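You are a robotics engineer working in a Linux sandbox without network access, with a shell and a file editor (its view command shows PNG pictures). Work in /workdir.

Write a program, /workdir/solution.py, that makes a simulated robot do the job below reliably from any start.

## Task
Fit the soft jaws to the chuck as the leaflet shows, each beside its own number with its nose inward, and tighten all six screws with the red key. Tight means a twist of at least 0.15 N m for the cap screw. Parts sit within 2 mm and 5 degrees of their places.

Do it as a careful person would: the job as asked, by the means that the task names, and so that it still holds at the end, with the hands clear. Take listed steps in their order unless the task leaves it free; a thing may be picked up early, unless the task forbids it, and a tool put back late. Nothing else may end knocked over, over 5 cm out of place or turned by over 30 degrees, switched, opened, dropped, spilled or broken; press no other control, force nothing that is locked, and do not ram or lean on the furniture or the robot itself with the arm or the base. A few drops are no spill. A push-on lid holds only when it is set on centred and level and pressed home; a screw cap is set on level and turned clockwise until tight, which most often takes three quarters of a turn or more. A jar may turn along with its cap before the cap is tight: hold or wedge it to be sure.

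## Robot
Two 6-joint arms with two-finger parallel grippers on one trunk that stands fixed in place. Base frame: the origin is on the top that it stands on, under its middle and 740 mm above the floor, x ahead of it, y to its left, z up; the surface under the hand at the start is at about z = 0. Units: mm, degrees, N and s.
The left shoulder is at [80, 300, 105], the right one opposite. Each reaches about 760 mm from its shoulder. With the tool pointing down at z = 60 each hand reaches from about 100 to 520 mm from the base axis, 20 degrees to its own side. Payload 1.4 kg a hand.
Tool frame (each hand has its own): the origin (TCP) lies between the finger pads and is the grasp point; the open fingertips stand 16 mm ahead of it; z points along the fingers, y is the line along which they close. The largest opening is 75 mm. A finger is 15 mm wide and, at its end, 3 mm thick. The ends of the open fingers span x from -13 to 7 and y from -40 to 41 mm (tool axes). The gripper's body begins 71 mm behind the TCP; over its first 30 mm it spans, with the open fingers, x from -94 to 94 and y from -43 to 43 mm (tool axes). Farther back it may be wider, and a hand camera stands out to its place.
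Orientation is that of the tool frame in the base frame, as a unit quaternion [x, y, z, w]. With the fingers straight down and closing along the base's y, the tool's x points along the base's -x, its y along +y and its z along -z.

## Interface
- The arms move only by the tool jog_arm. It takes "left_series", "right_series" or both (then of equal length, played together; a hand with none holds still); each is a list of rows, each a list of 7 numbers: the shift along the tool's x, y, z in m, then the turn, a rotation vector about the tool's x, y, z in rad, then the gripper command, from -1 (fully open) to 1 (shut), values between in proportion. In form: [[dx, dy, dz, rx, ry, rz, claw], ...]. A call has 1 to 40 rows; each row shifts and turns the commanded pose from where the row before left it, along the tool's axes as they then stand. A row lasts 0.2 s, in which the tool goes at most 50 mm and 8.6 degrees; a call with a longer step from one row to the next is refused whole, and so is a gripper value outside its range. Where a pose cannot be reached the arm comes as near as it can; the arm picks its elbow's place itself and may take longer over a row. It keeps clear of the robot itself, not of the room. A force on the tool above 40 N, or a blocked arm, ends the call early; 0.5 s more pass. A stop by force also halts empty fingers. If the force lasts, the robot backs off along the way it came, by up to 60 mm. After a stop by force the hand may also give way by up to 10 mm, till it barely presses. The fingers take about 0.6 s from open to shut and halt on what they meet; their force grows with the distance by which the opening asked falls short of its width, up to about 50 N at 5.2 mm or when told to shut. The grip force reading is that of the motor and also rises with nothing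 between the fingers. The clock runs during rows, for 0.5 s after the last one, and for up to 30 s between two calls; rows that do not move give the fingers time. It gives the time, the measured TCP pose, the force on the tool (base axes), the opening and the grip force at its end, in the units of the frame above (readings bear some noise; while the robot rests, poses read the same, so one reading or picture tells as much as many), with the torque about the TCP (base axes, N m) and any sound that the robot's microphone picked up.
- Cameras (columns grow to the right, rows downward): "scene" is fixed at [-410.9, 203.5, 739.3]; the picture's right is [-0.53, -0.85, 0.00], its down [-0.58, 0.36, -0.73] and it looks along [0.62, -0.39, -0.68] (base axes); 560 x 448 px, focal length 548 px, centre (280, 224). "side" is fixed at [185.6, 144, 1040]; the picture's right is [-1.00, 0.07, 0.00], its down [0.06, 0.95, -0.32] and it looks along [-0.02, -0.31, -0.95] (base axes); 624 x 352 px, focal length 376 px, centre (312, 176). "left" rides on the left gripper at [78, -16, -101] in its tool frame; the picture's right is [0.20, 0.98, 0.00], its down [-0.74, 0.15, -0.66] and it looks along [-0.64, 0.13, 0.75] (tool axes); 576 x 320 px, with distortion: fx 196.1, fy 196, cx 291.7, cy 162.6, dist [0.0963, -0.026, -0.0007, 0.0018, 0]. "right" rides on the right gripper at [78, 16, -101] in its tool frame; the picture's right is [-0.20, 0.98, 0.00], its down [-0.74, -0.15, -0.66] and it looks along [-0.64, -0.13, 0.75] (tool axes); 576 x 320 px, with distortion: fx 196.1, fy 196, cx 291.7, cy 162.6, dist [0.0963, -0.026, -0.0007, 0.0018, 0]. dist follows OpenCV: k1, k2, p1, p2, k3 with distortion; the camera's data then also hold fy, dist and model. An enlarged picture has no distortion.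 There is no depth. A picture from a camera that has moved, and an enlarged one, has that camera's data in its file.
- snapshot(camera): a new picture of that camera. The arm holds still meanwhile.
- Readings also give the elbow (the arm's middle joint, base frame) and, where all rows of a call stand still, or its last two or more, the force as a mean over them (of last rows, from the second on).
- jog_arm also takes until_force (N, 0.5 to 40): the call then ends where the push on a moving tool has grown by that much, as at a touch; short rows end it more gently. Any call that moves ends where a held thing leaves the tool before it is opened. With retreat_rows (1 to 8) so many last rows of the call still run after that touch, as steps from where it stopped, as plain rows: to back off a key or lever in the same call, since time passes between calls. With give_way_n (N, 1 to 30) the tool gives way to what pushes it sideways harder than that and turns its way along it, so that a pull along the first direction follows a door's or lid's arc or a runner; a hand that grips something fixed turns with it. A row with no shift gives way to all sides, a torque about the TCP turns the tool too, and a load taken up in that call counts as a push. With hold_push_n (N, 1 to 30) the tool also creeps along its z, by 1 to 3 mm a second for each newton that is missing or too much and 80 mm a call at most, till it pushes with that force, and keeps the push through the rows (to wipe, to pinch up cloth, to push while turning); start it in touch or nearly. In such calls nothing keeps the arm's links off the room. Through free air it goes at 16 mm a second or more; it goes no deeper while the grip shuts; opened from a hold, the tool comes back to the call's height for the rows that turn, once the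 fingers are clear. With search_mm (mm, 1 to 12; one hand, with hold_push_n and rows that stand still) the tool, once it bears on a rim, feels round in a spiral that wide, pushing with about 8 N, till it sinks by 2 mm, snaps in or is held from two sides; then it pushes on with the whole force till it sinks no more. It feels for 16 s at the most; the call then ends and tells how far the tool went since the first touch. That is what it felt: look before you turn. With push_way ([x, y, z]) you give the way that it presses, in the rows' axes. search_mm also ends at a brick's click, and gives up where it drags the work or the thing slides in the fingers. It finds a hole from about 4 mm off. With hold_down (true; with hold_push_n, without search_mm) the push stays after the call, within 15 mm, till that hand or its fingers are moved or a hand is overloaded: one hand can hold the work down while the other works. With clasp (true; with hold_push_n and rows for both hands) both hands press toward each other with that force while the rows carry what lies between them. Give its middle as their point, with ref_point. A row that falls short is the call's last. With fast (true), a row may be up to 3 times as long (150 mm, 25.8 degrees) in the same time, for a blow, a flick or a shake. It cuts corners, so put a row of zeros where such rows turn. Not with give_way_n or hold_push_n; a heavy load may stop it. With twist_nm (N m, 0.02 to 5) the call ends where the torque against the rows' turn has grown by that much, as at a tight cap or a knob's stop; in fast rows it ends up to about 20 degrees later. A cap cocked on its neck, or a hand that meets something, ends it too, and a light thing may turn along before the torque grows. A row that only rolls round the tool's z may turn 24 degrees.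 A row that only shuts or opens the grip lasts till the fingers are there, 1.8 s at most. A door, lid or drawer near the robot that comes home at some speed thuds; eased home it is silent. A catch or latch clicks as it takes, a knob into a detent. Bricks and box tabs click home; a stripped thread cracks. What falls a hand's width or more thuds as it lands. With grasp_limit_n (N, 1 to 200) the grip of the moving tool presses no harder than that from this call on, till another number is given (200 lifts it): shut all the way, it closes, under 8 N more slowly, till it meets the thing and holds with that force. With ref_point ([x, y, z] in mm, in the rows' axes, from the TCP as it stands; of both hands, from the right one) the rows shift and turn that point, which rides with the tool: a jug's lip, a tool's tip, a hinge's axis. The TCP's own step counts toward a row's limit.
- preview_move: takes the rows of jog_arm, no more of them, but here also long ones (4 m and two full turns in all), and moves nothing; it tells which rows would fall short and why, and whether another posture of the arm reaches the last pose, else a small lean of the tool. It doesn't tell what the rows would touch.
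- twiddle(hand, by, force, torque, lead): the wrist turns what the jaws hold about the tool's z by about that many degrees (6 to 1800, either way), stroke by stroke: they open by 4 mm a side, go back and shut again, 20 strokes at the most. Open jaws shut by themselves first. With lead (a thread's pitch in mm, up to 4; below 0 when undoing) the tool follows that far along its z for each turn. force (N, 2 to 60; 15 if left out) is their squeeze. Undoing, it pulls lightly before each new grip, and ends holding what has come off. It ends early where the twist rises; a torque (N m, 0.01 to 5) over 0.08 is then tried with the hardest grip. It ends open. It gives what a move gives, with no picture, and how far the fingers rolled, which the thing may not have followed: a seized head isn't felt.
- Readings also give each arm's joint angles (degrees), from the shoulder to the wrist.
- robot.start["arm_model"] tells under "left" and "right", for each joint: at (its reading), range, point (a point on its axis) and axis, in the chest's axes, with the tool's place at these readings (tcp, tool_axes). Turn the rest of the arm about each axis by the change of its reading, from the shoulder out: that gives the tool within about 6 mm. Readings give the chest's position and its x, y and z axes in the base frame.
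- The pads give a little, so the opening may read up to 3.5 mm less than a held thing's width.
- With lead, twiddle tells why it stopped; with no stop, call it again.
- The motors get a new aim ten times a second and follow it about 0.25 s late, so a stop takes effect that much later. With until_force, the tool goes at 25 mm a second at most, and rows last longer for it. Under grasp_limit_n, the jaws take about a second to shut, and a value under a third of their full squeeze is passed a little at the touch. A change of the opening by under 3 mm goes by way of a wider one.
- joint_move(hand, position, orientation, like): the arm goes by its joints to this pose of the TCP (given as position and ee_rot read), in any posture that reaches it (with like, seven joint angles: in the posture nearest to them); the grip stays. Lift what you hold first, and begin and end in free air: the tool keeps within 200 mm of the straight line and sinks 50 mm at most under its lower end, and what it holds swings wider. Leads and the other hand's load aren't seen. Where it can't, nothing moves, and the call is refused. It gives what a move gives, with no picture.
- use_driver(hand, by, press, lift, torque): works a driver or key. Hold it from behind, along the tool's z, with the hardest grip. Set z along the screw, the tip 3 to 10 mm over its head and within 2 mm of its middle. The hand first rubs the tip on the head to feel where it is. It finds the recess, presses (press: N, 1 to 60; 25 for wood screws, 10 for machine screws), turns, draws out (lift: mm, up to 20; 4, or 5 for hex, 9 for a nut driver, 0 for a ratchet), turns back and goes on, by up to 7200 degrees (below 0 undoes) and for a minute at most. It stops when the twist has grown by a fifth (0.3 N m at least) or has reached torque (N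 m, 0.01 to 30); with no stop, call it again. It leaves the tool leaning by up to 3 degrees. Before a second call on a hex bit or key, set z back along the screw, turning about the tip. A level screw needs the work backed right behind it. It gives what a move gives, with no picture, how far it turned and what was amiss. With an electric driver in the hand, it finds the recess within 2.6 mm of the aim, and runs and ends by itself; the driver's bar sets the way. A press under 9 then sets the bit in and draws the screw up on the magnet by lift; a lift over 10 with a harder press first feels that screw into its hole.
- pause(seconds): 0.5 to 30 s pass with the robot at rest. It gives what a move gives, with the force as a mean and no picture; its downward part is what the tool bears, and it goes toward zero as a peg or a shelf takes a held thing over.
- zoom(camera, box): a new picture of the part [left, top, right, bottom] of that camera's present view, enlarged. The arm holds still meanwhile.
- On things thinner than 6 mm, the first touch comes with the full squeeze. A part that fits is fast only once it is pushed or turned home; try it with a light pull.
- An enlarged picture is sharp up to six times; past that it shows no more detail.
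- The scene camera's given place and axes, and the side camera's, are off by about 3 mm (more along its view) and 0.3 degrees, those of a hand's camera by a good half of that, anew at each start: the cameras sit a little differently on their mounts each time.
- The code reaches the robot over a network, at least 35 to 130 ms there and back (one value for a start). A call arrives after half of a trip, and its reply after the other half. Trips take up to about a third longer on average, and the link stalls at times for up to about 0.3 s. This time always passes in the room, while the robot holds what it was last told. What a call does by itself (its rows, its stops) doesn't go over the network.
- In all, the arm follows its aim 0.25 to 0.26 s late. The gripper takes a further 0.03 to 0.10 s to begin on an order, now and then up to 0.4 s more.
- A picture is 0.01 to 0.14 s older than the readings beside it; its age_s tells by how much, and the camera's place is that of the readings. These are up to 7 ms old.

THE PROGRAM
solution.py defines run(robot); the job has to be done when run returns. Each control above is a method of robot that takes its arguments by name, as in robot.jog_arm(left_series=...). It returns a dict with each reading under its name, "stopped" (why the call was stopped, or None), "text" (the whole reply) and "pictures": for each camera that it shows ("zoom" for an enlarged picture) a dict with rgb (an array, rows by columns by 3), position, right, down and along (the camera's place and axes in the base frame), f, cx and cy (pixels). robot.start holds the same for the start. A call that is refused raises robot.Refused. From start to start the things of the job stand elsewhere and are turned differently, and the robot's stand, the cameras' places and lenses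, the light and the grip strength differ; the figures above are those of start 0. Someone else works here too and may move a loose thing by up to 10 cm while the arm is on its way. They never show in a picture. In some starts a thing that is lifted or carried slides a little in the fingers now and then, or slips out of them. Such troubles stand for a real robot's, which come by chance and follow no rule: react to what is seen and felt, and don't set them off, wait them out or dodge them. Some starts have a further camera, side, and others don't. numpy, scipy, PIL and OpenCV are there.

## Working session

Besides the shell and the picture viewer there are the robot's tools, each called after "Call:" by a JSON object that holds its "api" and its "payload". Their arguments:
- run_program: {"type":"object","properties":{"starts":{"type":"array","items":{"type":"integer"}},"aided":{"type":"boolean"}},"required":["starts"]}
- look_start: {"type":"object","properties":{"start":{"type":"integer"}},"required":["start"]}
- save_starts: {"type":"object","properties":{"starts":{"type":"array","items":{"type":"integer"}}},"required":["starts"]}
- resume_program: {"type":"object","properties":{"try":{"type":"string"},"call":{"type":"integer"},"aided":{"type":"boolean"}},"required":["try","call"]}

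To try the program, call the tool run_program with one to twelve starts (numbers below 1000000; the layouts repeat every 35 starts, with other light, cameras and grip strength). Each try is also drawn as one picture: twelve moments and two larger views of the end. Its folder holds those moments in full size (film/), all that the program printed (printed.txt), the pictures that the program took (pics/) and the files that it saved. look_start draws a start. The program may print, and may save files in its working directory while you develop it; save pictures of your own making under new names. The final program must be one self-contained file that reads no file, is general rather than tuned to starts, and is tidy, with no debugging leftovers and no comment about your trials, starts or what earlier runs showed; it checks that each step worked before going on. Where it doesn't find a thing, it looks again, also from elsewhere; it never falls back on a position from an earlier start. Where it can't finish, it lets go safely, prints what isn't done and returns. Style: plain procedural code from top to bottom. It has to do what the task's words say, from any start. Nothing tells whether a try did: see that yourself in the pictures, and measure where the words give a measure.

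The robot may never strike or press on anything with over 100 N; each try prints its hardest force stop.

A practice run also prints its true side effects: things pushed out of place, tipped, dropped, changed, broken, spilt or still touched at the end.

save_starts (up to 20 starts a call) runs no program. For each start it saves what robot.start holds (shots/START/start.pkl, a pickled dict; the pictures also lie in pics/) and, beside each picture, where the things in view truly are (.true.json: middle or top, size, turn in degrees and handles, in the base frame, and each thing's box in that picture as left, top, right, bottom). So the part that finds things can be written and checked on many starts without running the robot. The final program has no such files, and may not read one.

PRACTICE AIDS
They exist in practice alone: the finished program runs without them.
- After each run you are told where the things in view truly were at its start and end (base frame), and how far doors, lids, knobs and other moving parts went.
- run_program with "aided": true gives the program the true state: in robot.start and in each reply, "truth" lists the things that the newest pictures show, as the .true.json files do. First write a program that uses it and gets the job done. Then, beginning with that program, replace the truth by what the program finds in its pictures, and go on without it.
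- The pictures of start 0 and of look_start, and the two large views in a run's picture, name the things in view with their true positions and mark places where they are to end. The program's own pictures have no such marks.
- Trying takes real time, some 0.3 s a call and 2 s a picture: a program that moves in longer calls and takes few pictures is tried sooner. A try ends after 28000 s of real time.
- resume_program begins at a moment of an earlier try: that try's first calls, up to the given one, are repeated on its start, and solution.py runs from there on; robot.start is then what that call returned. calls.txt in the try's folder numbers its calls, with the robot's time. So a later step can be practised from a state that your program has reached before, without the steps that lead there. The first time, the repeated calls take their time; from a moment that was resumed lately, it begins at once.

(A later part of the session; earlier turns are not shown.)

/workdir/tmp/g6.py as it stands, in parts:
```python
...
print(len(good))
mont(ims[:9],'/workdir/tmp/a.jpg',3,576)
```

View /workdir/runs/070_start116/film.png

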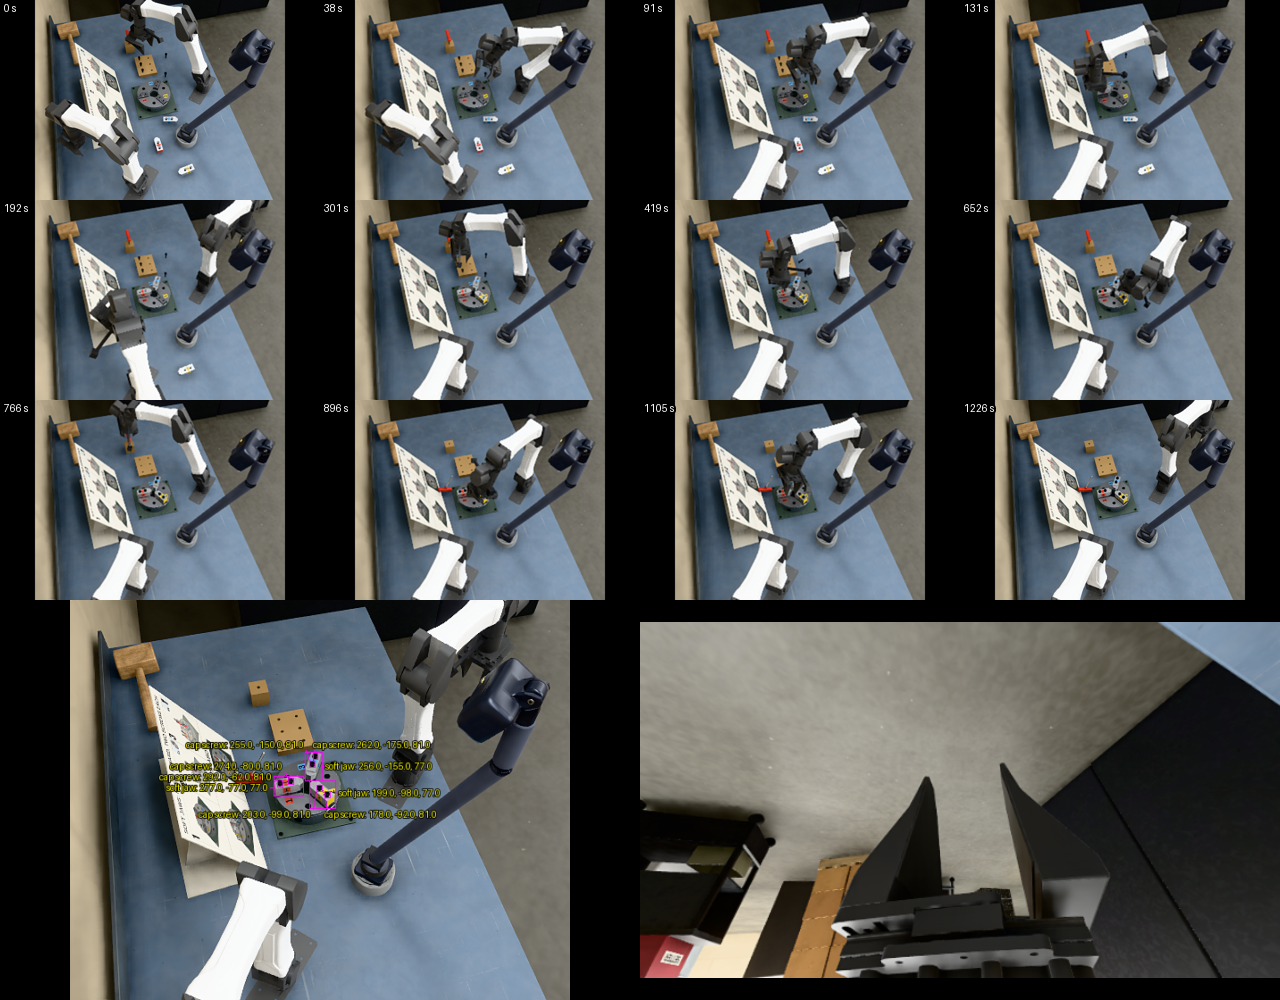

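View /workdir/runs/070_start101/film.png

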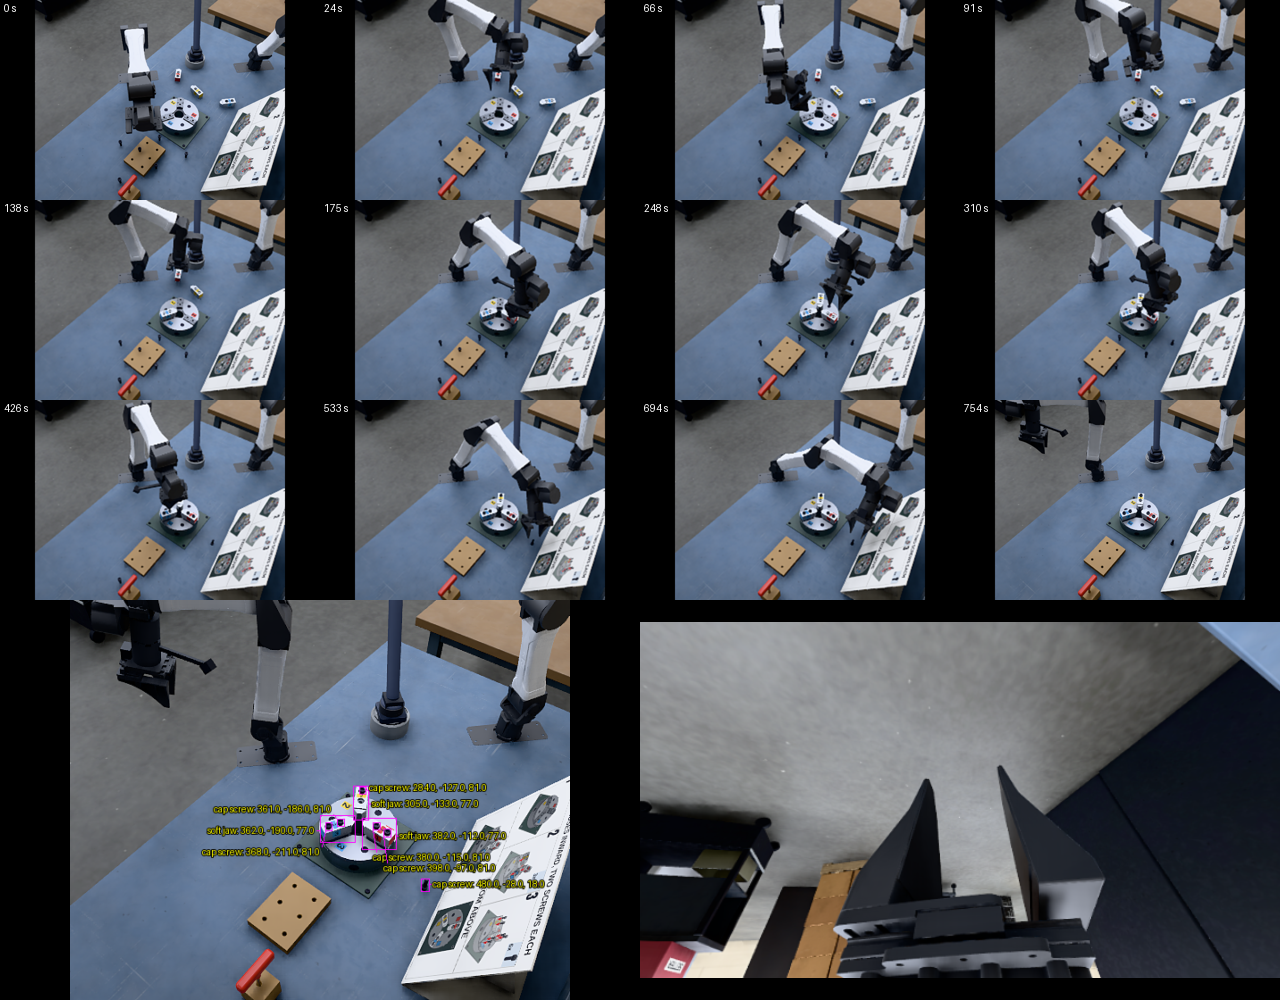

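```bash
cd /workdir/runs/070_start116; ls; ls pics | wc -l; ls pics | tail -3; head -3 calls.txt | cut -c1-250; grep -n -i "left the\|slip\|thud\|stopped" calls.txt | cut -c1-200 | tail; cat /workdir/dev/m7.py
```

```text
calls.txt
film
film.png
pics
printed.txt
solution.py
1236
998_zoom.png
999_zoom.json
999_zoom.png
1 3.0 s jog_arm
2 6.0 s jog_arm
3 6.1 s zoom
from m6 import *

# ---------------------------------------------------------------- the key

PROUD, PITCH = 6.5, 1.25
WORK_TILT, BLIND_TILT = 35., 62.


def mouth_of(hole):
    return apply(hole.jaw.pose, (hole.x, 0, 30))


def key_hold(tilt):
    """The tool's pose in the key's frame when the fingers hold its handle, at this angle to its shaft."""
    R = facing(0 * tilt, tilt)
    return frame([-12, 0, 99] - R @ [0, 0, -6], R)


def key_tilt(arm):
    return np.arctan2(arm.grip[2, 0], -arm.grip[2, 2]) / DEG


def creep_of(arm):
    """How far the key's handle has worked its way out of its place between the fingers."""
    return apply(key_hold(key_tilt(arm)) @ arm.grip, 100 * UP) - 100 * UP


def swivelled(arm, tilts):
    """The tool's poses in the held key's frame, were the key to turn between the fingers to these tilts."""
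    return shifted(key_hold(tilts), (inverse(arm.grip) - key_hold(key_tilt(arm)))[:3, 3])


def key_slips(shifts, leans):
    """Ways in which the key's handle can shift and turn between the fingers."""
    x, lean = grid(shifts, leans)
    return frame(np.c_[x, 0 * x, 0 * x] + 100 * UP, spin(1, lean * DEG)) @ frame(-100 * UP)


def check_key(arm):
    """Measure how the key lies in the hand, in pictures of its handle and its tip. Returns the latter.

    Past BLIND_TILT the tip is out of the camera's sight, and only a close fit is believed.
    """
    key, spread = arm.held, (5, 2, 5, 1, 5, 1)
    for enough in (.82, .55):
        pose = held_pose(arm)
        handle, tip = (prepare(look(arm, points)) for points in (apply(pose, np.c_[tuple(grid((-40, 40), (-9, 9), (82, 110)))]), box_about(pose[:3, 3], 22)))
        found = locate(handle, key, pose @ key_slips(0, range(-6, 7, 3)), 4, spread, False)
        found = fit([handle, tip], found.pose, key.outline, spread, reaches=(5, 3, 2.5, 2.5))
        dbg("      key", round(found.share, 2), found.count, between(pose, found.pose) / D6, "gap", arm.gap)
        if found.share > enough:
            key.pose, arm.grip = found.pose, inverse(true_pose(arm)) @ found.pose
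        if found.share > enough or key_tilt(arm) > BLIND_TILT:
            break
        check_grip(arm, 20, (15, 2, 15, 1, 15, 1), [key_slips((-10, 0, 10), lean) for lean in range(-15, 16, 3)])
    return tip


def take_key(arm, key):
    """Hold the key deep between the fingers, along its handle, and draw it out."""
    yaw, tilt = grid((0, -8, 8, -16, 16), np.arange(WORK_TILT, 76, 5))
    holds, turns = key_hold(tilt), frame(R=spin(2, yaw * DEG))
    merits = merit(*rate_stack(arm, key.pose @ turns @ holds, (0, 25, 55), 44, [key]), (12, 10)) - tilt / 60 - np.abs(yaw) / 40
    best = np.argmax(merits)
    if merits[best] < -5:
        raise Trouble("the key is out of reach")
    set_gap(arm, 44)
    travel(arm, shifted(key.pose @ turns[best] @ holds[best] @ frame((0, 0, -50)), 25 * UP))
    found = sight(arm, key, 16)[1]
    dbg("key hover", yaw[best], tilt[best], found.share, found.count, between(key.pose, found.pose) / D6, found.doubt)
    if found.share < .55:
        lose(arm, key, "isn't where it was seen")
    key.pose, key.home = (flat(*apply(found.pose, z * UP) - z * UP, yaw_of(found.pose)) @ turns[best] for z in (90, 40))
    key.outline, key.astray = make_key(key.pose).outline, False
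    T = key.pose @ holds[best]
    glide(arm, shifted(T, 8 * UP) @ frame((0, 0, -30)))
    heed(arm, .6)
    glide(arm, T, 5)
    close_on(arm, key, key.pose, (14, 21))
    glide(arm, shifted(T, 55 * UP), 5)
    check_key(arm)


def swivel_key(arm, tilt):
    """Change the key's angle to the fingers: grip it lightly and lever its shaft against a jaw's side."""
    back, holds = np.sign(key_tilt(arm) - tilt), swivelled(arm, np.linspace(key_tilt(arm), tilt, 9))
    levering = shifted(holds, np.linspace(0, -12 * back - 2, 9)[:, None] * [1, 0, 0])
    walls = np.array([jaw.pose @ flat(-4, side * 16.4, 6, 90 * side * back + a) for jaw in of_kind(arm, "jaw") for side in (-1, 1) for a in (0, -12, 12)])
    merits = np.min([merit(*rate_stack(arm, walls @ hold, (0, 45), 18, []), (15, 10)) for hold in levering[[0, -1]]], 0) - (np.arange(len(walls)) % 3 > 0) / 4
    if merits.max() < -5:
        raise Trouble("there is no room to swivel the key")
    wall = walls[np.argmax(merits)]
    clear = wall @ frame((8 * back, 0, 0))
    travel(arm, shifted(clear, 45 * UP) @ holds[0])
    glide(arm, clear @ holds[0], 6)
    glide(arm, wall @ holds[0], 3)
    play(arm, [arm.aim] * 3, grasp_limit_n=10)
    follow(arm, joints_for(arm, wall @ levering))
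    play(arm, [arm.aim] * 3, grasp_limit_n=200)
    arm.grip = inverse(holds[-1])
    glide(arm, clear @ holds[-1], 5)
    glide(arm, shifted(clear, 45 * UP) @ holds[-1])
    check_key(arm)
    dbg("swivel", merits.max(), tilt, key_tilt(arm))


def feel_in(arm, mouth, yaw):
    """Feel the level beside the mouth of a hole, then set the tip down here and there about it, till it goes in."""
    beside = mouth - polar(13 * np.sign(wrap(bearing_of(arm, mouth) - yaw)), yaw + 90)
    steer(arm, [station(beside + z * UP, yaw, max(0, min(4, 1 - z / 2))) for z in (13, 13, 10, 7, 4, 1, -2, -5, -8, -11, -14, -14)])
    short = mouth[2] - tip_of(arm)[2]
    dbg("   level", spin(2, -yaw * DEG) @ (tip_of(arm) - beside))
    if short > 15:
        return False
    arm.grip = arm.grip @ frame(short * UP)
    for k in range(24):
        spot = mouth + spin(2, yaw * DEG) @ (polar(np.sqrt(k), 137.5 * k) * [1.6, 1.1, 0])
        steer(arm, straight(arm, mouth[2] + 5, yaw) + [station(spot + z * UP, yaw, push) for z, push in ((5, 0), (5, 0), (3, 0), (1, 1), (0, 4), (-1, 8), (-2, 8), (-2, 8))])
        dbg("   feel", k, spin(2, -yaw * DEG) @ (tip_of(arm) - mouth))
        if goes_on_down(arm, mouth[2], yaw):
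            return True
    return False


def put_key(arm):
    """Swivel the key so far that the arm reaches its holder, and stand it there. After a miss, measure it anew first."""
    key, home = arm.held, arm.held.home
    yaw, foot = yaw_of(home), home[:3, 3]
    if key.astray and key_tilt(arm) > BLIND_TILT:
        swivel_key(arm, WORK_TILT)
    key.astray, tilts = True, np.r_[key_tilt(arm), np.arange(45, 83, 2.5)]
    merits = merit(*rate_stack(arm, home @ swivelled(arm, tilts), (0, 25, 55), 44, []), (16, 8)) - tilts / 60
    if merits[0] < merits.max() - .45:
        swivel_key(arm, tilts[np.argmax(merits)])
    travel(arm, shifted(home, 55 * UP) @ inverse(arm.grip))
    check_key(arm)
    settle(arm, shifted(home, 53 * UP) @ inverse(arm.grip), arm.grip[:3, 3])
    if not feel_in(arm, foot + 40 * UP, yaw):
        steer(arm, straight(arm, foot[2] + 55, yaw))
        raise Trouble("the key doesn't find its holder")
    steer(arm, straight(arm, foot[2] + .5, yaw))
    dbg("key down", tip_of(arm) - foot)
    if tip_of(arm)[2] > foot[2] + 12:
        steer(arm, straight(arm, foot[2] + 55, yaw))
        raise Trouble("the key sticks in its holder")
    key.outline = make_key(home, 36).outline
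    let_go(arm, 44)
    glide(arm, shifted(aimed_pose(arm) @ frame((0, 0, -50)), 25 * UP))
    found = sight(arm, key, 12)[1]
    dbg("key home", found.share, found.count)
    if found.share < .55:
        lose(arm, key, "doesn't stand in its holder")


def plan_strokes(arm, head):
    """The yaws between which the arm can turn the key on this screw; at the end it may lean a little."""
    yaws = bearing_of(arm, head) + np.arange(-80, 81)
    poses = frame(head, spin(2, yaws * DEG)) @ shifted(key_hold(WORK_TILT), creep_of(arm) * [-1, 0, 0])
    spare = room(joints_for(arm, poses))
    free = clearance(arm, joints_for(arm, shifted(poses, -8 * UP)), None, of_kind(arm, "jaw", "screw"), False)
    for n in (120, 70):
        merits = [min(spare[i] + .5, spare[i - n:i].min() + 2.5, free[i - n:i + 1].min() - 3) for i in range(n, len(yaws))]
        dbg("plan strokes", n, max(merits))
        if max(merits) > 0:
            start = yaws[n + np.argmax(np.minimum(merits, 9) - np.abs(np.arange(len(merits)) - len(merits) / 2) / 100)]
            return start, start - n
    raise Trouble("there is no room to turn the key")


def twist_on(arm):
    """The torque that the key's tip meets."""
    force, moment = (np.array(arm.reading[arm.hand + name], float) for name in ("_ft_force", "_moment"))
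    return (moment + np.cross((true_pose(arm)[:3, 3] - tip_of(arm)) / 1000, force))[2]


def head_of(hole, jaw_pose):
    return apply(jaw_pose, (hole.x, 0, 30 + PROUD - min(hole.turned * PITCH / 360, 5)))


def sight_head(arm, hole):
    """Look at the key and the jaw. Returns where the top of the screw's head is."""
    picture = check_key(arm)
    for thing in of_kind(arm, "screw", "key"):
        cover_thing(picture, thing, 1.)
    found = locate(picture, hole.jaw, [hole.jaw.pose], 7, (4, 4, 4, 1.5, 1.5, 2), False)
    dbg("      jaw", round(found.share, 2), found.count, spin(2, -yaw_of(held_pose(arm)) * DEG) @ (head_of(hole, found.pose) - head_of(hole, hole.jaw.pose)))
    return head_of(hole, found.pose if found.share > .65 and found.count > 12 else hole.jaw.pose)


def drag_in(arm, head, yaw, sweep):
    """Drag the leaning tip over the head till its edge catches, turn it by sweep, and wag it upright till it drops."""
    spare = [room(joints_for(arm, station(head, yaw, 0, polar(lean, yaw))[0] @ inverse(arm.grip))) for lean in (7, -7)]
    ahead = yaw + 180 * (spare[0] < min(0, spare[1]))
    way, side = polar(1, ahead), polar(6, ahead + 90)
    steer(arm, [station(head - 1.5 * way + z * UP, yaw, 0, lean * way) for z, lean in ((5, 4), (4, 7), (3, 7))])
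    heed(arm, .5)
    drag = [station(head + x * way, yaw, push, 7 * way) for x, push in ((-1.5, 3), (-1.5, 9), (1, 9), (4, 9), (7, 9), (10, 9), (12, 9))]
    stop = steer(arm, drag + [station(head + 7 * way, yaw - a, 9, 6 * way) for a in range(5, sweep + 1, 5)], twist_nm=.25)
    yaw = held_yaw(arm, yaw) + 3 if stop else yaw - sweep
    wag = [station(head + 7 * way + np.cos(a * DEG) * side, yaw + 3 * np.sin(a * DEG), 9, (6 - a / 105) * way) for a in range(0, 720, 90)]
    steer(arm, wag + [station(head + polar(1, 90 * i), yaw + a, 12) for i, a in enumerate((4, 4, -5, -5, 0))])


def find_socket(arm, hole, yaws):
    """Set the key into the screw, at the first of these yaws and sweeps that does it. Returns the key's yaw."""
    for k, (yaw, sweep) in enumerate(yaws):
        now, above = held_yaw(arm, yaw), head_of(hole, hole.jaw.pose) + 6 * UP
        steer(arm, straight(arm, above[2], now) + swing(above, now, yaw, 8) + [station(above, yaw)])
        head = sight_head(arm, hole)
        drag_in(arm, head + k // 2 * polar(.6, arm.dice.uniform(0, 360)), yaw, sweep)
        x, y, z = tip_of(arm) - head
        dbg("   entry", k, sweep, spin(2, -yaw * DEG) @ (x, y, z), round(held_yaw(arm, yaw) - yaw))
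        if np.hypot(x, y) < 4 and z < .15 * k - 3.3:
            hole.turned += sweep / 2
            return held_yaw(arm, yaw)
    steer(arm, straight(arm, head[2] + 15, held_yaw(arm, yaw)))
    raise Trouble("the key doesn't find a screw's socket")


def reseat_key(arm, yaw):
    """While the key stands in a socket, loosen the grip and push the fingers down to their place on its handle."""
    tip, hold = tip_of(arm), shifted(key_hold(WORK_TILT), creep_of(arm) * [-1, -1, 0])
    steer(arm, [station(tip, yaw, 4)] * 2)
    play(arm, [arm.aim] * 3, grasp_limit_n=1)
    arm.grip = inverse(hold)
    try:
        for push in range(4, 37, 4):
            steer(arm, [station(tip, yaw, push)] * 3)
            if tip_of(arm)[2] < tip[2] + 1.5:
                break
        steer(arm, [station(tip, yaw, 2)] * 2)
    finally:
        play(arm, [arm.aim] * 3, grasp_limit_n=200)
    arm.grip = inverse(true_pose(arm)) @ frame(tip, held_pose(arm)[:3, :3])
    check_key(arm)
    dbg("   reseated", push, creep_of(arm), round(key_tilt(arm), 1))


def wring(arm, yaw, end):
    """Turn on by a little at a time, till the twist is well past what is asked."""
    tip = tip_of(arm)
    for more in (3, 6, 9, 12):
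        if yaw - more > end - 4:
            steer(arm, [station(tip, yaw - more, 8)] * 2)
            dbg("   wring", more, round(twist_on(arm), 2))
            if more > 3 and twist_on(arm) > .34:
                steer(arm, [station(tip, held_yaw(arm, yaw) + 4)] * 2)
                return True
    return False


def tighten(arm, hole):
    """Turn one screw down in strokes till it is tight."""
    for _ in range(3):
        if abs(key_tilt(arm) - WORK_TILT) > 7:
            swivel_key(arm, WORK_TILT)
    start, end = plan_strokes(arm, head_of(hole, hole.jaw.pose))
    known, blind = [], [(start - 10, 60)] * 3 + [((start + end) / 2 + 30, 60)] * 4
    travel(arm, flat(*mouth_of(hole) + 24 * UP, start - 10) @ inverse(arm.grip))
    for _ in range(50):
        first = find_socket(arm, hole, known + blind)
        dbg("      crept", creep_of(arm), round(key_tilt(arm), 1))
        if creep_of(arm)[2] < -3.5 or abs(key_tilt(arm) - WORK_TILT) > 4:
            reseat_key(arm, first)
        before = tip_of(arm)
        stop = first - end > 10 and steer(arm, swing(before, first, end, 7.5, 12), twist_nm=.25)
        last = held_yaw(arm, first)
        hole.turned += first - last
        dbg("   stroke", round(hole.turned), tip_of(arm) - before, round(last - end), round(twist_on(arm), 2), bool(stop))
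        hole.tight = bool(stop) and wring(arm, last, end)
        if hole.tight or hole.turned > 2800:
            break
        known = [(last + 60 * ((start - last + 3) // 60), 0)]
    steer(arm, straight(arm, mouth_of(hole)[2] + 20, held_yaw(arm, first)))
    if not hole.tight:
        raise Trouble("a screw doesn't get tight")
```

```bash
cd /workdir/runs/070_start101; ls pics | sort -n | tail -2; cat pics/$(ls pics | sort -n | grep json | tail -1) | head -c 700; echo; python - <<'EOF'
import json,glob,cv2,numpy as np,re
fs=sorted(glob.glob('pics/*.png'),key=lambda f:int(re.findall(r'(\d+)_',f)[0]))
print(len(fs))
sel=fs[-40:]
ims=[]
for f in sel:
    im=cv2.imread(f); h,w=im.shape[:2]; s=min(220/w,170/h); im=cv2.resize(im,None,fx=s,fy=s,interpolation=cv2.INTER_AREA)
    c=np.zeros((170,220,3),'u1'); c[:im.shape[0],:im.shape[1]]=im; cv2.putText(c,f[5:-4],(2,12),0,.4,(0,255,255),1); ims.append(c)
cv2.imwrite('/workdir/tmp/a.jpg',np.vstack([np.hstack(ims[i:i+8]) for i in range(0,40,8)]))
EOF
```

```text
638_zoom.json
638_zoom.png
{"position": [521.3, -9.7, 189.4], "right": [0.922, -0.2046, -0.3286], "down": [-0.1218, -0.9592, 0.2554], "along": [-0.3675, -0.1956, -0.9093], "f": 711.8, "cx": 181.5, "cy": 318.2, "age_s": 0.03}
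304
```

View /workdir/tmp/a.jpg

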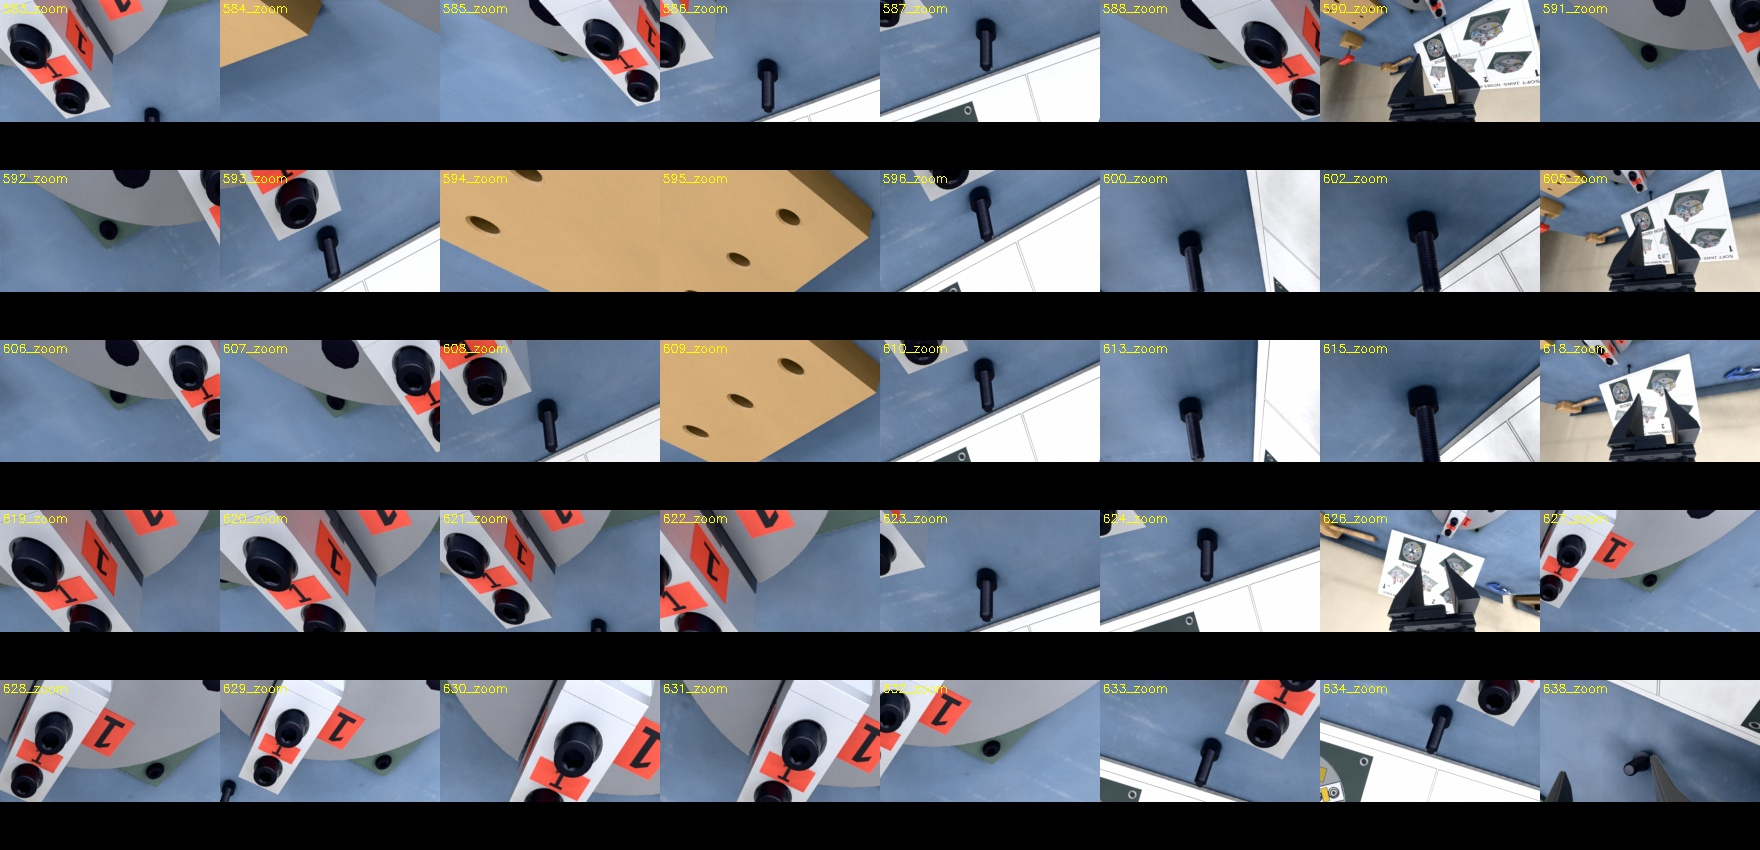

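```bash
cd /workdir/dev; sed -n '/^def screw_outline/,$p' m3.py | sed -n '1,125p'; sed -n '/^def spot_key/,/^def /p;/^def spot_tools/,/^def /p;/^def sight/,/^def /p;/^def viewpoints/,/^def /p;/^def view(/,/^def /p' m5.py; cat m6.py
```

```text
def screw_outline(sunk, eye, colour=DARK):
    """A screw with its tip at the origin, of which the lowest part may be out of sight."""
    if sunk > SHANK:
        return drum(eye, 6.42, sunk, SCREW, colour, 5, (0, 1), .15)
    shank = drum(eye, 3.93, sunk, SHANK, colour, 14, (sunk == 0, 0), .45)
    head = drum(eye, 6.42, SHANK, SCREW, colour, 5, (1, 1), .15)
    return np.vstack([unless_overlapped(shank, eye, in_drum(7, SHANK - .5, SCREW)), unless_overlapped(head, eye, in_drum(4.5, 0, SHANK - 1))])


def make_screw(pose, sunk=0.):
    return Bag(kind="screw", pose=pose, sunk=sunk, placed=False, tries=0, berth=-4 * (pose[2, 2] < .5),
               outline=partial(screw_outline, sunk), solids=[post(4, 0, SHANK), post(6.5, SHANK, SCREW)])


def hex_shaft(eye, low, high):
    """The two silhouette lines of the key's shaft."""
    angles = 30 + 60 * np.arange(6)
    side = np.sign((polar(1, angles + 30) * (eye - polar(3, angles + 30))).sum(1))
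    return np.vstack([segment(polar(3.45, a, low), polar(3.45, a, high), polar(1, a), ANY, 24) for a in angles[side != np.roll(side, 1)]])


def key_outline(sunk, eye):
    """The key with its tip at the origin and its handle along x. In the hand, the fingers hide a part of the handle."""
    middle, half = np.array([0, 0, KEY - 10]), np.array([39.8, 8.9, 10])

    def in_handle(P):
        return (np.abs(P - middle) < half).all(-1)
    handle = unless_overlapped(rounded_box(eye, middle, half, 6, RED, (14, 6, 6)), eye, in_drum(7.5, 79, 90))
    shown = (sunk > 0) | (handle[:, 0] < -22) | (handle[:, 2] > KEY - 8) & (handle[:, 1] * np.sign(eye[1]) < 3)
    return np.vstack([handle[shown], unless_overlapped(drum(eye, 7, 79, 90, RED, 5, (1, 0), .3), eye, in_handle),
                      unless_overlapped(hex_shaft(eye, max(sunk, 5), 79), eye, lambda P: in_handle(P) | in_drum(7.5, 79, 92)(P))])


def make_key(pose, sunk=0.):
    return Bag(kind="key", pose=pose, outline=partial(key_outline, sunk), solids=[post(3.5, 0, 80), post(7, 80, 92), solid((0, 0, KEY - 10), (40, 9, 10))])


def make_holder(key):
    return Bag(kind="holder", pose=key.pose @ frame(-10 * UP), solids=[solid((0, 0, 22), (24, 24, 23))])


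def make_block(pose):
    """The wooden block with six holes for screws."""
    rows = [patch((0, 0, BLOCK), (68.5, 0, 0), (0, 49.5, 0), TAN, 12)] + [ring(hole, 4.2, DARK, 8) for hole in BLOCK_HOLES]
    return Bag(kind="block", pose=pose, outline=np.vstack(rows), solids=[solid((0, 0, BLOCK / 2), (70, 50, BLOCK / 2))])


def make_leaflet(pose, berth):
    """A folded card that stands like a roof; its ridge runs along x."""
    return Bag(kind="leaflet", pose=pose, berth=berth, solids=[solid((0, s * 38, 130), (218, 10, 143), 0, spin(0, s * 20 * DEG)) for s in (-1, 1)])


def make_wall(chuck, leaflet):
    """The chuck's plate lies square on the bench, whose wall is behind the leaflet."""
    yaw = yaw_of(leaflet.pose) + wrap(yaw_of(chuck.pose) - yaw_of(leaflet.pose), 90)
    return Bag(kind="wall", pose=flat(*chuck.pose[:2, 3], 0, yaw), solids=[solid((0, 540, 400), (1200, 100, 400))])


def corners(thing, pose=None):
    """Points whose hull holds the thing."""
    points = []
    for T, half, radius in thing.solids:
        a, z = grid(np.arange(22.5, 360, 45) * DEG, (-half[2], half[2]))
        out = np.c_[np.cos(a), np.sin(a)]
        points.append(apply(T, np.c_[np.sign(out) * (half[:2] - radius) + 1.08 * radius * out, z]))
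    return apply(thing.pose if pose is None else pose, np.vstack(points))


def middle_of(thing):
    points = corners(thing, np.eye(4))
    return apply(thing.pose, (points.min(0) + points.max(0)) / 2)


def levelled(pose, most=7, about=(0, 0, 22)):
    """The pose turned so that a face is level, if that takes no more than so many degrees."""
    axis, middle = pose[:3, np.argmax(np.abs(pose[2, :3]))], apply(pose, about)
    bend = np.cross(axis * np.sign(axis[2]), UP)
    angle = np.arcsin(np.linalg.norm(bend))
    return frame(middle, turn(unit(bend) * angle * (angle < most * DEG))) @ frame(-middle) @ pose


def grounded(thing):
    """How the thing would rest on the table, with its pose's origin over that of the room."""
    level = frame(R=levelled(thing.pose, 60)[:3, :3])
    return shifted(level, -corners(thing, level)[:, 2].min() * UP)


def cover_thing(picture, thing, margin=2.):
    for part in thing.solids:
        cover(picture, corners(Bag(pose=thing.pose, solids=[part])), margin * picture.f / 150)


def view(arm, points, pad=8, hide=()):
    """An enlarged picture of these points, with the hand, its load and the given things masked."""
    picture = prepare(look(arm, points, pad), arm.mount)
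    for thing in hide:
        cover_thing(picture, thing)
    return picture


def outline_points(thing):
    return apply(thing.pose, thing.outline[:, :3]) if thing.kind == "chuck" else corners(thing)


# ---------------------------------------------------------------- calibration
# The joints read a few degrees off. Sightings of one fixed thing from many sides tell by how much.

def note_sighting(arm, picture, found):
    seen = inverse(picture.pose) @ found.pose
    tool = inverse(arm.mount @ seen)
    lever = np.block([[tool[:3, :3], np.cross(tool[:3, 3], tool[:3, :3].T).T], [np.zeros((3, 3)), tool[:3, :3]]])
    scatter = 2 * np.linalg.inv(found.information) + lever @ np.diag([.4 ** 2] * 3 + [(.15 * DEG) ** 2] * 3) @ lever.T
    arm.samples.append((picture.q, seen, np.linalg.inv(np.linalg.cholesky(scatter))))


def calibrate(arm, thing):
    q, seen, whiten = (np.array(a) for a in zip(*arm.samples))
    (x, y), rest = thing.pose[:2, 3], grounded(thing)
    spread = np.array([.3, 1, 1.5, 3, 3, 3, .01, .3, .3, .7, .7, .01, 2, 2, 2, .3, .3, .3, 50, 50, 5, 20])

    def misses(v, lenience):
        arm.bias, arm.sag = v[:6] * DEG, v[6:12] * DEG
        arm.mount = arm.stated_mount @ nudge(np.r_[v[12:15], v[15:18] * DEG])
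        thing.pose, arm.lift = flat(x + v[18], y + v[19], 0, v[21]) @ rest, v[20]
        D = inverse(true_pose(arm, q) @ arm.mount @ seen) @ thing.pose
def viewpoints(arm, point, spot, yaws, tilts, leans, margin):
    """Free poses from which the point lies at that spot of the tool's frame, with their joint readings."""
    yaw, tilt, lean = grid(bearing_of(arm, point) + np.array(yaws), tilts, leans)
    R = facing(yaw, tilt, lean)
    poses = frame(point - R @ np.array(spot, float), R)
    spare, free = rate(arm, poses, floor=arm.floor)
    poses = poses[(spare > 3) & (free > margin)]
    return poses, joints_for(arm, poses)


def spread_out(arm, poses, q, count):
def sight(arm, thing, reach, hide=()):
    """Look at a thing that stands about where it is thought to be. Returns the picture and the fit."""
    picture = view(arm, outline_points(thing), 4 + reach, hide)
    return picture, locate(picture, thing, [thing.pose], reach, (reach, reach, reach, 4, 4, 5), False)


def calibrate_on(arm, thing, spot, count):
def spot_key(arm, picture):
    """Enlarge each red patch until one proves to be the key's handle, standing in its holder."""
    for point in suspects(arm, picture, peaks(picture, RED, 4., 8, 8), KEY, 750, ("chuck", "jaw"))[:3]:
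        close, key, bearing = view(arm, box_about(point, 50, -80, 15), 2), make_key(np.eye(4), 36), bearing_of(arm, point)
        found = locate(close, key, [flat(*point[:2], 10, bearing + yaw) for yaw in range(-84, 90, 12)], 35, (30, 30, 3, 1.5, 1.5, 10))
        dbg("key?", point, round(found.score, 2), round(found.share, 2), found.count, found.pose[:3, 3], round(yaw_of(found.pose)))
        if found.share > .76 and found.count > 55:
            key.pose = flat(*at_height(close, project(close, apply(found.pose, (0, 0, 90))), 100)[:2], 10, yaw_of(found.pose))
            arm.things[:] = [t for t in arm.things if t.kind != "holder"] + [key, make_holder(key)]
            return True
    return False


def spot_block(arm, picture):
def spot_tools(arm, picture):
    spot_jaws(arm, picture)
    if not of_kind(arm, "key"):
        spot_key(arm, picture)
    if not of_kind(arm, "block"):
        spot_block(arm, picture)
    return bool(of_kind(arm, "key") and of_kind(arm, "block"))


def survey(arm, middle, reach, spotter, stops):
from m5 import *

# ---------------------------------------------------------------- holding things


def rate_stack(arm, poses, heights, gap, skip, floor=0.):
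    """The least joint room and clearance over these heights above the poses; after failures, tighter places pass."""
    ratings = np.array([rate(arm, shifted(poses, h * UP), gap, skip, False, floor) for h in heights])
    return ratings[:, 0].min(0), ratings[:, 1].min(0) + arm.daring


def merit(spare, free, enough=(12, 10)):
    return np.where((spare > 1.5) & (free > 1), np.minimum(spare / enough[0], 1) + np.minimum(free / enough[1], 1), -9)


def held_pose(arm):
    return true_pose(arm) @ arm.grip


def check_grip(arm, reach, spread, guesses=((np.eye(4),),)):
    """Measure how the thing lies in the hand."""
    thing = arm.held
    thing.pose = held_pose(arm)
    picture = prepare(look(arm, corners(thing), 8), None if thing.kind == "key" else arm.mount)
    found = max((locate(picture, thing, thing.pose @ slips, reach, spread, False) for slips in guesses), key=lambda found: found.share)
    dbg("in hand", round(found.share, 2), found.count, between(thing.pose, found.pose) / D6, "gap", arm.gap)
    if found.share > .55:
        arm.grip = inverse(true_pose(arm)) @ found.pose
    return found.share > .55


def check_load(arm):
    """Look at the jaw or screw in the hand; if it isn't where it was, it has slid between the fingers."""
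    if arm.held.kind == "jaw":
        return check_grip(arm, 5, (3, 3, 3, 3, 5, 3)) or check_grip(arm, 22, (10, 3, 10, 3, 20, 3))
    return check_grip(arm, 4, (.7, .5, .7, 1, 1.5, 1)) or check_grip(arm, 10, (4, .5, 4, 1, 15, 1))


def close_on(arm, thing, pose, widths):
    """Shut the fingers on a thing that stands at this pose; their opening tells whether they have it."""
    before = arm.gap
    set_gap(arm, 0)
    dbg("grasp", thing.kind, arm.gap, arm.reading[arm.hand + "_grip_force"])
    if not widths[0] < arm.gap < widths[1]:
        set_gap(arm, before)
        glide(arm, shifted(aimed_pose(arm) @ frame((0, 0, -30)), 15 * UP))
        lose(arm, thing, "wasn't caught")
    arm.held, arm.grip, thing.width = thing, inverse(true_pose(arm)) @ pose, min(arm.gap, widths[0] + 3)


def let_go(arm, gap):
    arm.held.pose = held_pose(arm)
    arm.held = None
    set_gap(arm, gap)


def tip_of(arm):
    return held_pose(arm)[:3, 3]


def held_yaw(arm, near):
    return near + wrap(yaw_of(held_pose(arm)) - near)


def station(place, yaw, push=0., lean=(0, 0, 0)):
    """A pose for the held thing, with the millimetres by which to push on it there. lean: where its top leans to, in degrees."""
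    return frame(place, turn(np.cross(UP, lean) * DEG) @ spin(2, yaw * DEG)), push


def steer(arm, stations, **options):
    """Bring the held thing through these stations; where the wrist can't bend far enough, it leans a little."""
    poses, pushes = (np.array(a) for a in zip(*stations))
    for _ in range(4):
        path = joints_for(arm, poses @ inverse(arm.grip))
        excess = np.clip(.1 * DEG * pushes - bend_left(path), 0, 3 * DEG)
        poses[:, :3, :3] = spin(2, path[:, 0]) @ spin(1, -.8 * excess) @ spin(2, -path[:, 0]) @ poses[:, :3, :3]
    if room(path).min() < -2.5:
        raise Trouble("the " + arm.held.kind + " can't be brought there")
    return follow(arm, [q + push * pressing(arm, q, arm.grip[:3, 3]) if push else q for q, push in zip(path, pushes)], **options)


def swing(place, start, end, pace, push=0.):
    return [station(place, yaw, push) for yaw in np.linspace(start, end, int(np.ceil(abs(end - start) / pace + .01)) + 1)[1:]]


def straight(arm, level, yaw, step=4.):
    """Stations straight up or down from where the tip is."""
    tip = tip_of(arm)
    return [station([*tip[:2], z], yaw) for z in np.linspace(tip[2], level, int(abs(level - tip[2]) / step) + 2)[1:]]


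def goes_on_down(arm, level, yaw):
    """Whether a tip that is pushed on a hole's mouth at this level has found the way in."""
    tip = tip_of(arm)
    if tip[2] < level - 2.8:
        steer(arm, [station([*tip[:2], level - z], yaw, 6) for z in (2, 4, 6, 7)])
        dbg("   deeper", tip_of(arm)[2] - level)
    return tip_of(arm)[2] < level - 8


def set_down(arm, pose):
    """Stand the held thing on the table."""
    travel(arm, shifted(pose, 35 * UP) @ inverse(arm.grip))
    check_load(arm)
    steer(arm, [(shifted(pose, z * UP), push) for z, push in ((30, 0), (24, 0), (18, 0), (13, 0), (9, 0), (6, 0), (3, 0), (1, 1), (0, 3), (-1, 5), (-2, 6))])
    dbg("set down", tip_of(arm) - pose[:3, 3], between(pose, held_pose(arm))[3:] / DEG)
    steer(arm, [(frame(tip_of(arm), pose[:3, :3]), 0)])
    let_go(arm, arm.gap + 20)
    glide(arm, shifted(aimed_pose(arm), 45 * UP))
```

```bash
cd /workdir/dev; sed -n '1,43p;57,260p' m4.py
```

```text
from m3 import *

# ---------------------------------------------------------------- keeping clear


def hand_beads(arm, gap):
    """Balls (x, y, z, radius) that fill the hand, in the tool's frame."""
    beads = []
    for z, back in ((15.5, -6), (11, -12), (6, -18), (0, -25), (-8, -35), (-17, -47), (-27, -60), (-38, -92)):
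        r = 1.5 + (15.5 - z) * .16
        beads += [(x, s * (gap / 2 + r), z, r) for s in (-1, 1) for x in np.linspace(back + r, 6.5 - r, 3 + (back < -20) + (back < -50))]
    wide = max(43, gap / 2 + 24) - 15
    beads += [(x, y, -61, 17) for x, y in zip(*grid(np.linspace(-82, -7, 4), np.linspace(-wide, wide, 4)))]
    beads += [(-44, 0, z, 36) for z in (-100, -135, -170)]
    eye = arm.stated_mount[:3, 3]
    return np.array(beads + [(*(eye + [7, 0, -4]), 24), (45, eye[1], -112, 16), (12, eye[1] / 2, -112, 18)])


def thing_beads(thing, pose):
    beads = []
    for T, half, _ in thing.solids:
        axis, r = np.argmax(half), np.sort(half)[1]
        along = np.linspace(r - half[axis], half[axis] - r, int(half[axis] / max(r, 5)) + 2)
        beads.append(np.c_[apply(pose @ T, along[:, None] * np.eye(3)[axis]), np.full(len(along), r)])
    return np.vstack(beads)


def distance(points, things):
    """From each point to the nearest of these things, up to 100 mm."""
    flat_points = points.reshape(-1, 3)
    nearest = np.full(len(flat_points), 100.)
    for thing in things:
        hull = corners(thing)
        near = np.nonzero(((flat_points > hull.min(0) - 100) & (flat_points < hull.max(0) + 100)).all(1))[0]
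        for T, half, radius in thing.solids:
            p = np.abs(apply(inverse(thing.pose @ T), flat_points[near])) - half
            a, b = p[:, 0] + radius, p[:, 1] + radius
            side = np.hypot(np.maximum(a, 0), np.maximum(b, 0)) + np.minimum(np.maximum(a, b), 0) - radius
            d = np.hypot(np.maximum(side, 0), np.maximum(p[:, 2], 0)) + np.minimum(np.maximum(side, p[:, 2]), 0)
            nearest[near] = np.minimum(nearest[near], d - getattr(thing, "berth", 0))
    return nearest.reshape(points.shape[:-1])


def make_mast():
    """The post that leans back between the arms."""
    return Bag(kind="mast", pose=np.eye(4), solids=[solid((-6, 0, 20), (52, 52, 20), 52), rod(np.array([0., 0, 40]), np.array([-200., 0, 470]), 28)])


def body_distance(arm, points):
    """From each point to the room that the robot keeps free round its mast and the feet of its arms."""
    foot, rooms = np.r_[np.abs(arm.base), 0], []
    points = np.where([False, True, False], np.abs(points), points)
    for a, way, radius in ((foot + (0, -74, 17), (0, 148, 0), 49), (foot, (2, 0, 105), 62), ((-8, 0, 0), (0, 0, 3), 69),
                           ((-6, 0, 31), (-205, 0, 420), 44), ((-108, 0, 241), (-103, 0, 210), 70)):
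        along = np.clip((points - a) @ way / np.dot(way, way), 0, 1)
        rooms.append(np.linalg.norm(points - a - along[..., None] * way, axis=-1) - radius)
    return np.min(rooms, 0)


def clearances(arm, q, gap=None, skip=(), load=True, floor=0.):
    """Room in mm between the arm at each of these joint readings and each thing known. The robot judges its own body by the readings."""
    q = np.atleast_2d(q)
    beads = hand_beads(arm, arm.gap if gap is None else gap)
    if arm.held and load:
        beads = np.vstack([beads, thing_beads(arm.held, arm.grip)])
    links, radii = arm_beads(arm, q + arm.bias)
    points, radii = np.concatenate([apply(true_pose(arm, q), beads[:, :3]), links], 1), np.r_[beads[:, 3], radii]
    read = np.concatenate([apply(forward(arm, q), beads[:, :3]), arm_beads(arm, q)[0][:, :-1]], 1)
    things = [t for t in arm.things if t is not arm.held and not any(t is s for s in skip)] + [arm_as_thing(arm.other)]
    free = [(reach - radii).min(1) for reach in [distance(points, [t]) for t in things] + [points[..., 2] - floor]]
    return np.stack(free + [(body_distance(arm, read) - radii[:-1]).min(1)] + [span(q, blocked) - 4 for blocked in arm.blocked], -1)


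def clearance(arm, q, gap=None, skip=(), load=True, floor=0.):
    return clearances(arm, q, gap, skip, load, floor).min(-1)


def rate(arm, poses, gap=None, skip=(), load=True, floor=0.):
    """For each pose, the degrees to the joints' limits and the room around the arm (-99: out of reach)."""
    q = joints_for(arm, poses)
    spare = np.where(np.linalg.norm((true_pose(arm, q) - poses)[:, :3, 3], axis=1) < 1, room(q), -99)
    free = np.full(len(q), -99.)
    if (spare > 0).any():
        free[spare > 0] = clearance(arm, q[spare > 0], gap, skip, load, floor)
    return spare, free


def span(a, b):
    return np.abs((a - b) * [2.5, 2.5, 2, 1.2, 1, .8]).max(-1) / DEG


def way_is_free(arm, a, b, margin, ends):
    """Near its ends a way may pass each thing as closely as they do, and just beside them any thing nearly so."""
    length, need = span(a, b), margin
    s = np.linspace(0, 1, int(length / 4) + 3)[1:-1, None]
    for gone, free in zip((s * length, (1 - s) * length), ends):
        need = np.minimum(need, np.minimum(free + .2 * gone, max(np.min(free), 5) + gone) - 2)
    return (clearances(arm, a + s * (b - a), floor=arm.floor) >= need).all()


def route(arm, goal, margin=22):
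    """Joint aims that lead from here to the goal without touching anything."""
    ends = np.array([arm.q, goal])
    free = clearances(arm, ends, floor=arm.floor)
    if way_is_free(arm, arm.q, goal, margin, free):
        return [goal]
    rng, T = arm.dice, true_pose(arm, ends)
    raised = np.concatenate([frame(rng.normal(0, 12, (40, 3)) + rng.uniform(15, 130, (40, 1)) * UP) @ t for t in T])
    mixed = ends[0] + rng.uniform(-.1, 1.1, (220, 1)) * (ends[1] - ends[0]) + rng.normal(0, [15, 20, 20, 25, 15, 20], (220, 6)) * DEG
    nodes = np.clip(np.vstack([joints_for(arm, raised), mixed - [0, 15 * DEG, 0, 0, 0, 0]]), LOW + DEG, HIGH - DEG)
    nodes = nodes[clearance(arm, nodes, floor=arm.floor) > margin + 3]
    nodes = nodes[np.argsort(span(nodes, ends[0]) + span(nodes, ends[1]))][:110]
    outward, inward = [], []
    for node in nodes:
        leaves, arrives = (way_is_free(arm, ends[k], node, margin, (free[k], 99)) for k in (0, 1))
        if leaves and arrives:
            return [node, goal]
        for a, b in [(node, b) for b in inward[:6] if leaves] + [(a, node) for a in outward[:6] if arrives]:
            if way_is_free(arm, a, b, margin, (99, 99)):
                return [a, b, goal]
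        outward, inward = outward + [node] * int(leaves), inward + [node] * int(arrives)
    if margin > 8:
        return route(arm, goal, margin / 2)
    raise Trouble("no free way for the " + arm.hand + " arm")


# ---------------------------------------------------------------- moving


def eased(start, aims, pace):
    """The way through these aims in steps of about pace degrees that begin and end gently."""
    path = np.array([start] + list(aims))
    along = np.r_[0, np.cumsum(span(path[1:], path[:-1]) + 1e-6)]
    n = int(along[-1] / pace) + 3
    steps = np.minimum(np.minimum(np.arange(1, n + 1), np.arange(n, 0, -1)) / 2.5, 1)
    at = np.union1d(np.cumsum(steps) / steps.sum() * along[-1] * (1 - 1e-9), along[1:-1])
    return np.stack([np.interp(at, along, path[:, j]) for j in range(6)], 1)


def heed(arm, share):
    """In free air the readings show how far the arm's aim has crept from where it is thought to be."""
    arm.aim = arm.aim + share * (arm.q + arm.way * SLACK - arm.aim)


def travel(arm, T):
    """Go to the pose by a free way. An arm that ends short of it is urged on once."""
    goal = np.clip(joints_for(arm, T), LOW, HIGH)
    for _ in range(4):
        if not play(arm, eased(arm.aim, route(arm, goal), 9 if arm.held else 12)):
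            if span(arm.q, goal) < 10:
                return heed(arm, .7)
            dbg("travel short", (arm.q - goal) / DEG)
            if not play(arm, eased(arm.aim, [goal + np.clip(goal - arm.q, -8 * DEG, 8 * DEG)], 6)) and span(arm.q, goal) < 8:
                return heed(arm, 1)
            arm.blocked.append(goal)
            break
    raise Trouble("the " + arm.hand + " arm is blocked")


def line(arm, A, B, step):
    """Joint readings along the straight way from A to B, about step mm or degrees apart."""
    v = between(A, B)
    n = int(np.ceil(max(np.linalg.norm(v[:3]), np.linalg.norm(v[3:]) / DEG, 1e-3) / step))
    return joints_for(arm, np.array([A @ nudge(v * k / n) for k in range(1, n + 1)]))


def levers(arm, q, point):
    """How a point of the tool moves (mm) and turns (rad) per radian of each joint."""
    T, moved = true_pose(arm, q), true_pose(arm, q + 1e-5 * np.eye(6))
    return np.c_[apply(moved, np.array([point], float))[:, 0] - apply(T, point), turn_of(moved[:, :3, :3] @ T[:3, :3].T)].T / 1e-5


def pressing(arm, q, point):
    """The change of aim, a millimetre deep, that pushes this point of the tool straight down."""
    rise = levers(arm, q, point)[2]
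    return -rise * GIVE / (rise ** 2 @ GIVE)


def with_lead(arm, path):
    """Aims that run ahead of the path by as much as the joints' friction holds them back."""
    aims, way, last = [], arm.way, arm.aim - arm.way * SLACK
    for q in path:
        way, last = np.clip(way + (q - last) / (.5 * SLACK), -1, 1), q
        aims.append(np.clip(q + way * SLACK, LOW - DEG, HIGH + DEG))
    return aims, way


def aimed_pose(arm):
    return true_pose(arm, arm.aim - arm.way * SLACK)


def follow(arm, path, **options):
    aims, way = with_lead(arm, path)
    stop = play(arm, aims, **options)
    arm.way = 0 * way if stop else way
    return stop


def glide(arm, T, step=8.):
    if follow(arm, line(arm, aimed_pose(arm), T, step)):
        raise Trouble("the " + arm.hand + " hand is held up")


def withdraw(arm):
    """Raise the hand out of the reach of what lies on the table."""
    T = true_pose(arm)
    path = line(arm, T, shifted(T, np.clip(130 - T[2, 3], 0, 50) * UP), 8)
    if room(path[0]) > -1:
        follow(arm, path[room(path) > -1])


def settle(arm, T, point=(0, 0, 0), within=.8, tries=5):
    """Shake the joints free of their friction until this point of the tool rests where T puts it."""
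    goal = joints_for(arm, T)
    for k in range(tries):
        play(arm, [goal + a * SLACK for a in (1.8, -1.6, 1.3, -1.1, .9, -.7, 0)])
        arm.way = np.zeros(6)
        miss = apply(true_pose(arm), point) - apply(T, point)
        if np.linalg.norm(miss * [1, 1, .4]) < within:
            break
        heed(arm, .7 if k == 0 else .4)
    return miss


def set_gap(arm, gap, **options):
    arm.claw = float(np.clip(1 - gap / 37.5, -1, 1))
    return play(arm, [arm.aim] * 2, **options)
```

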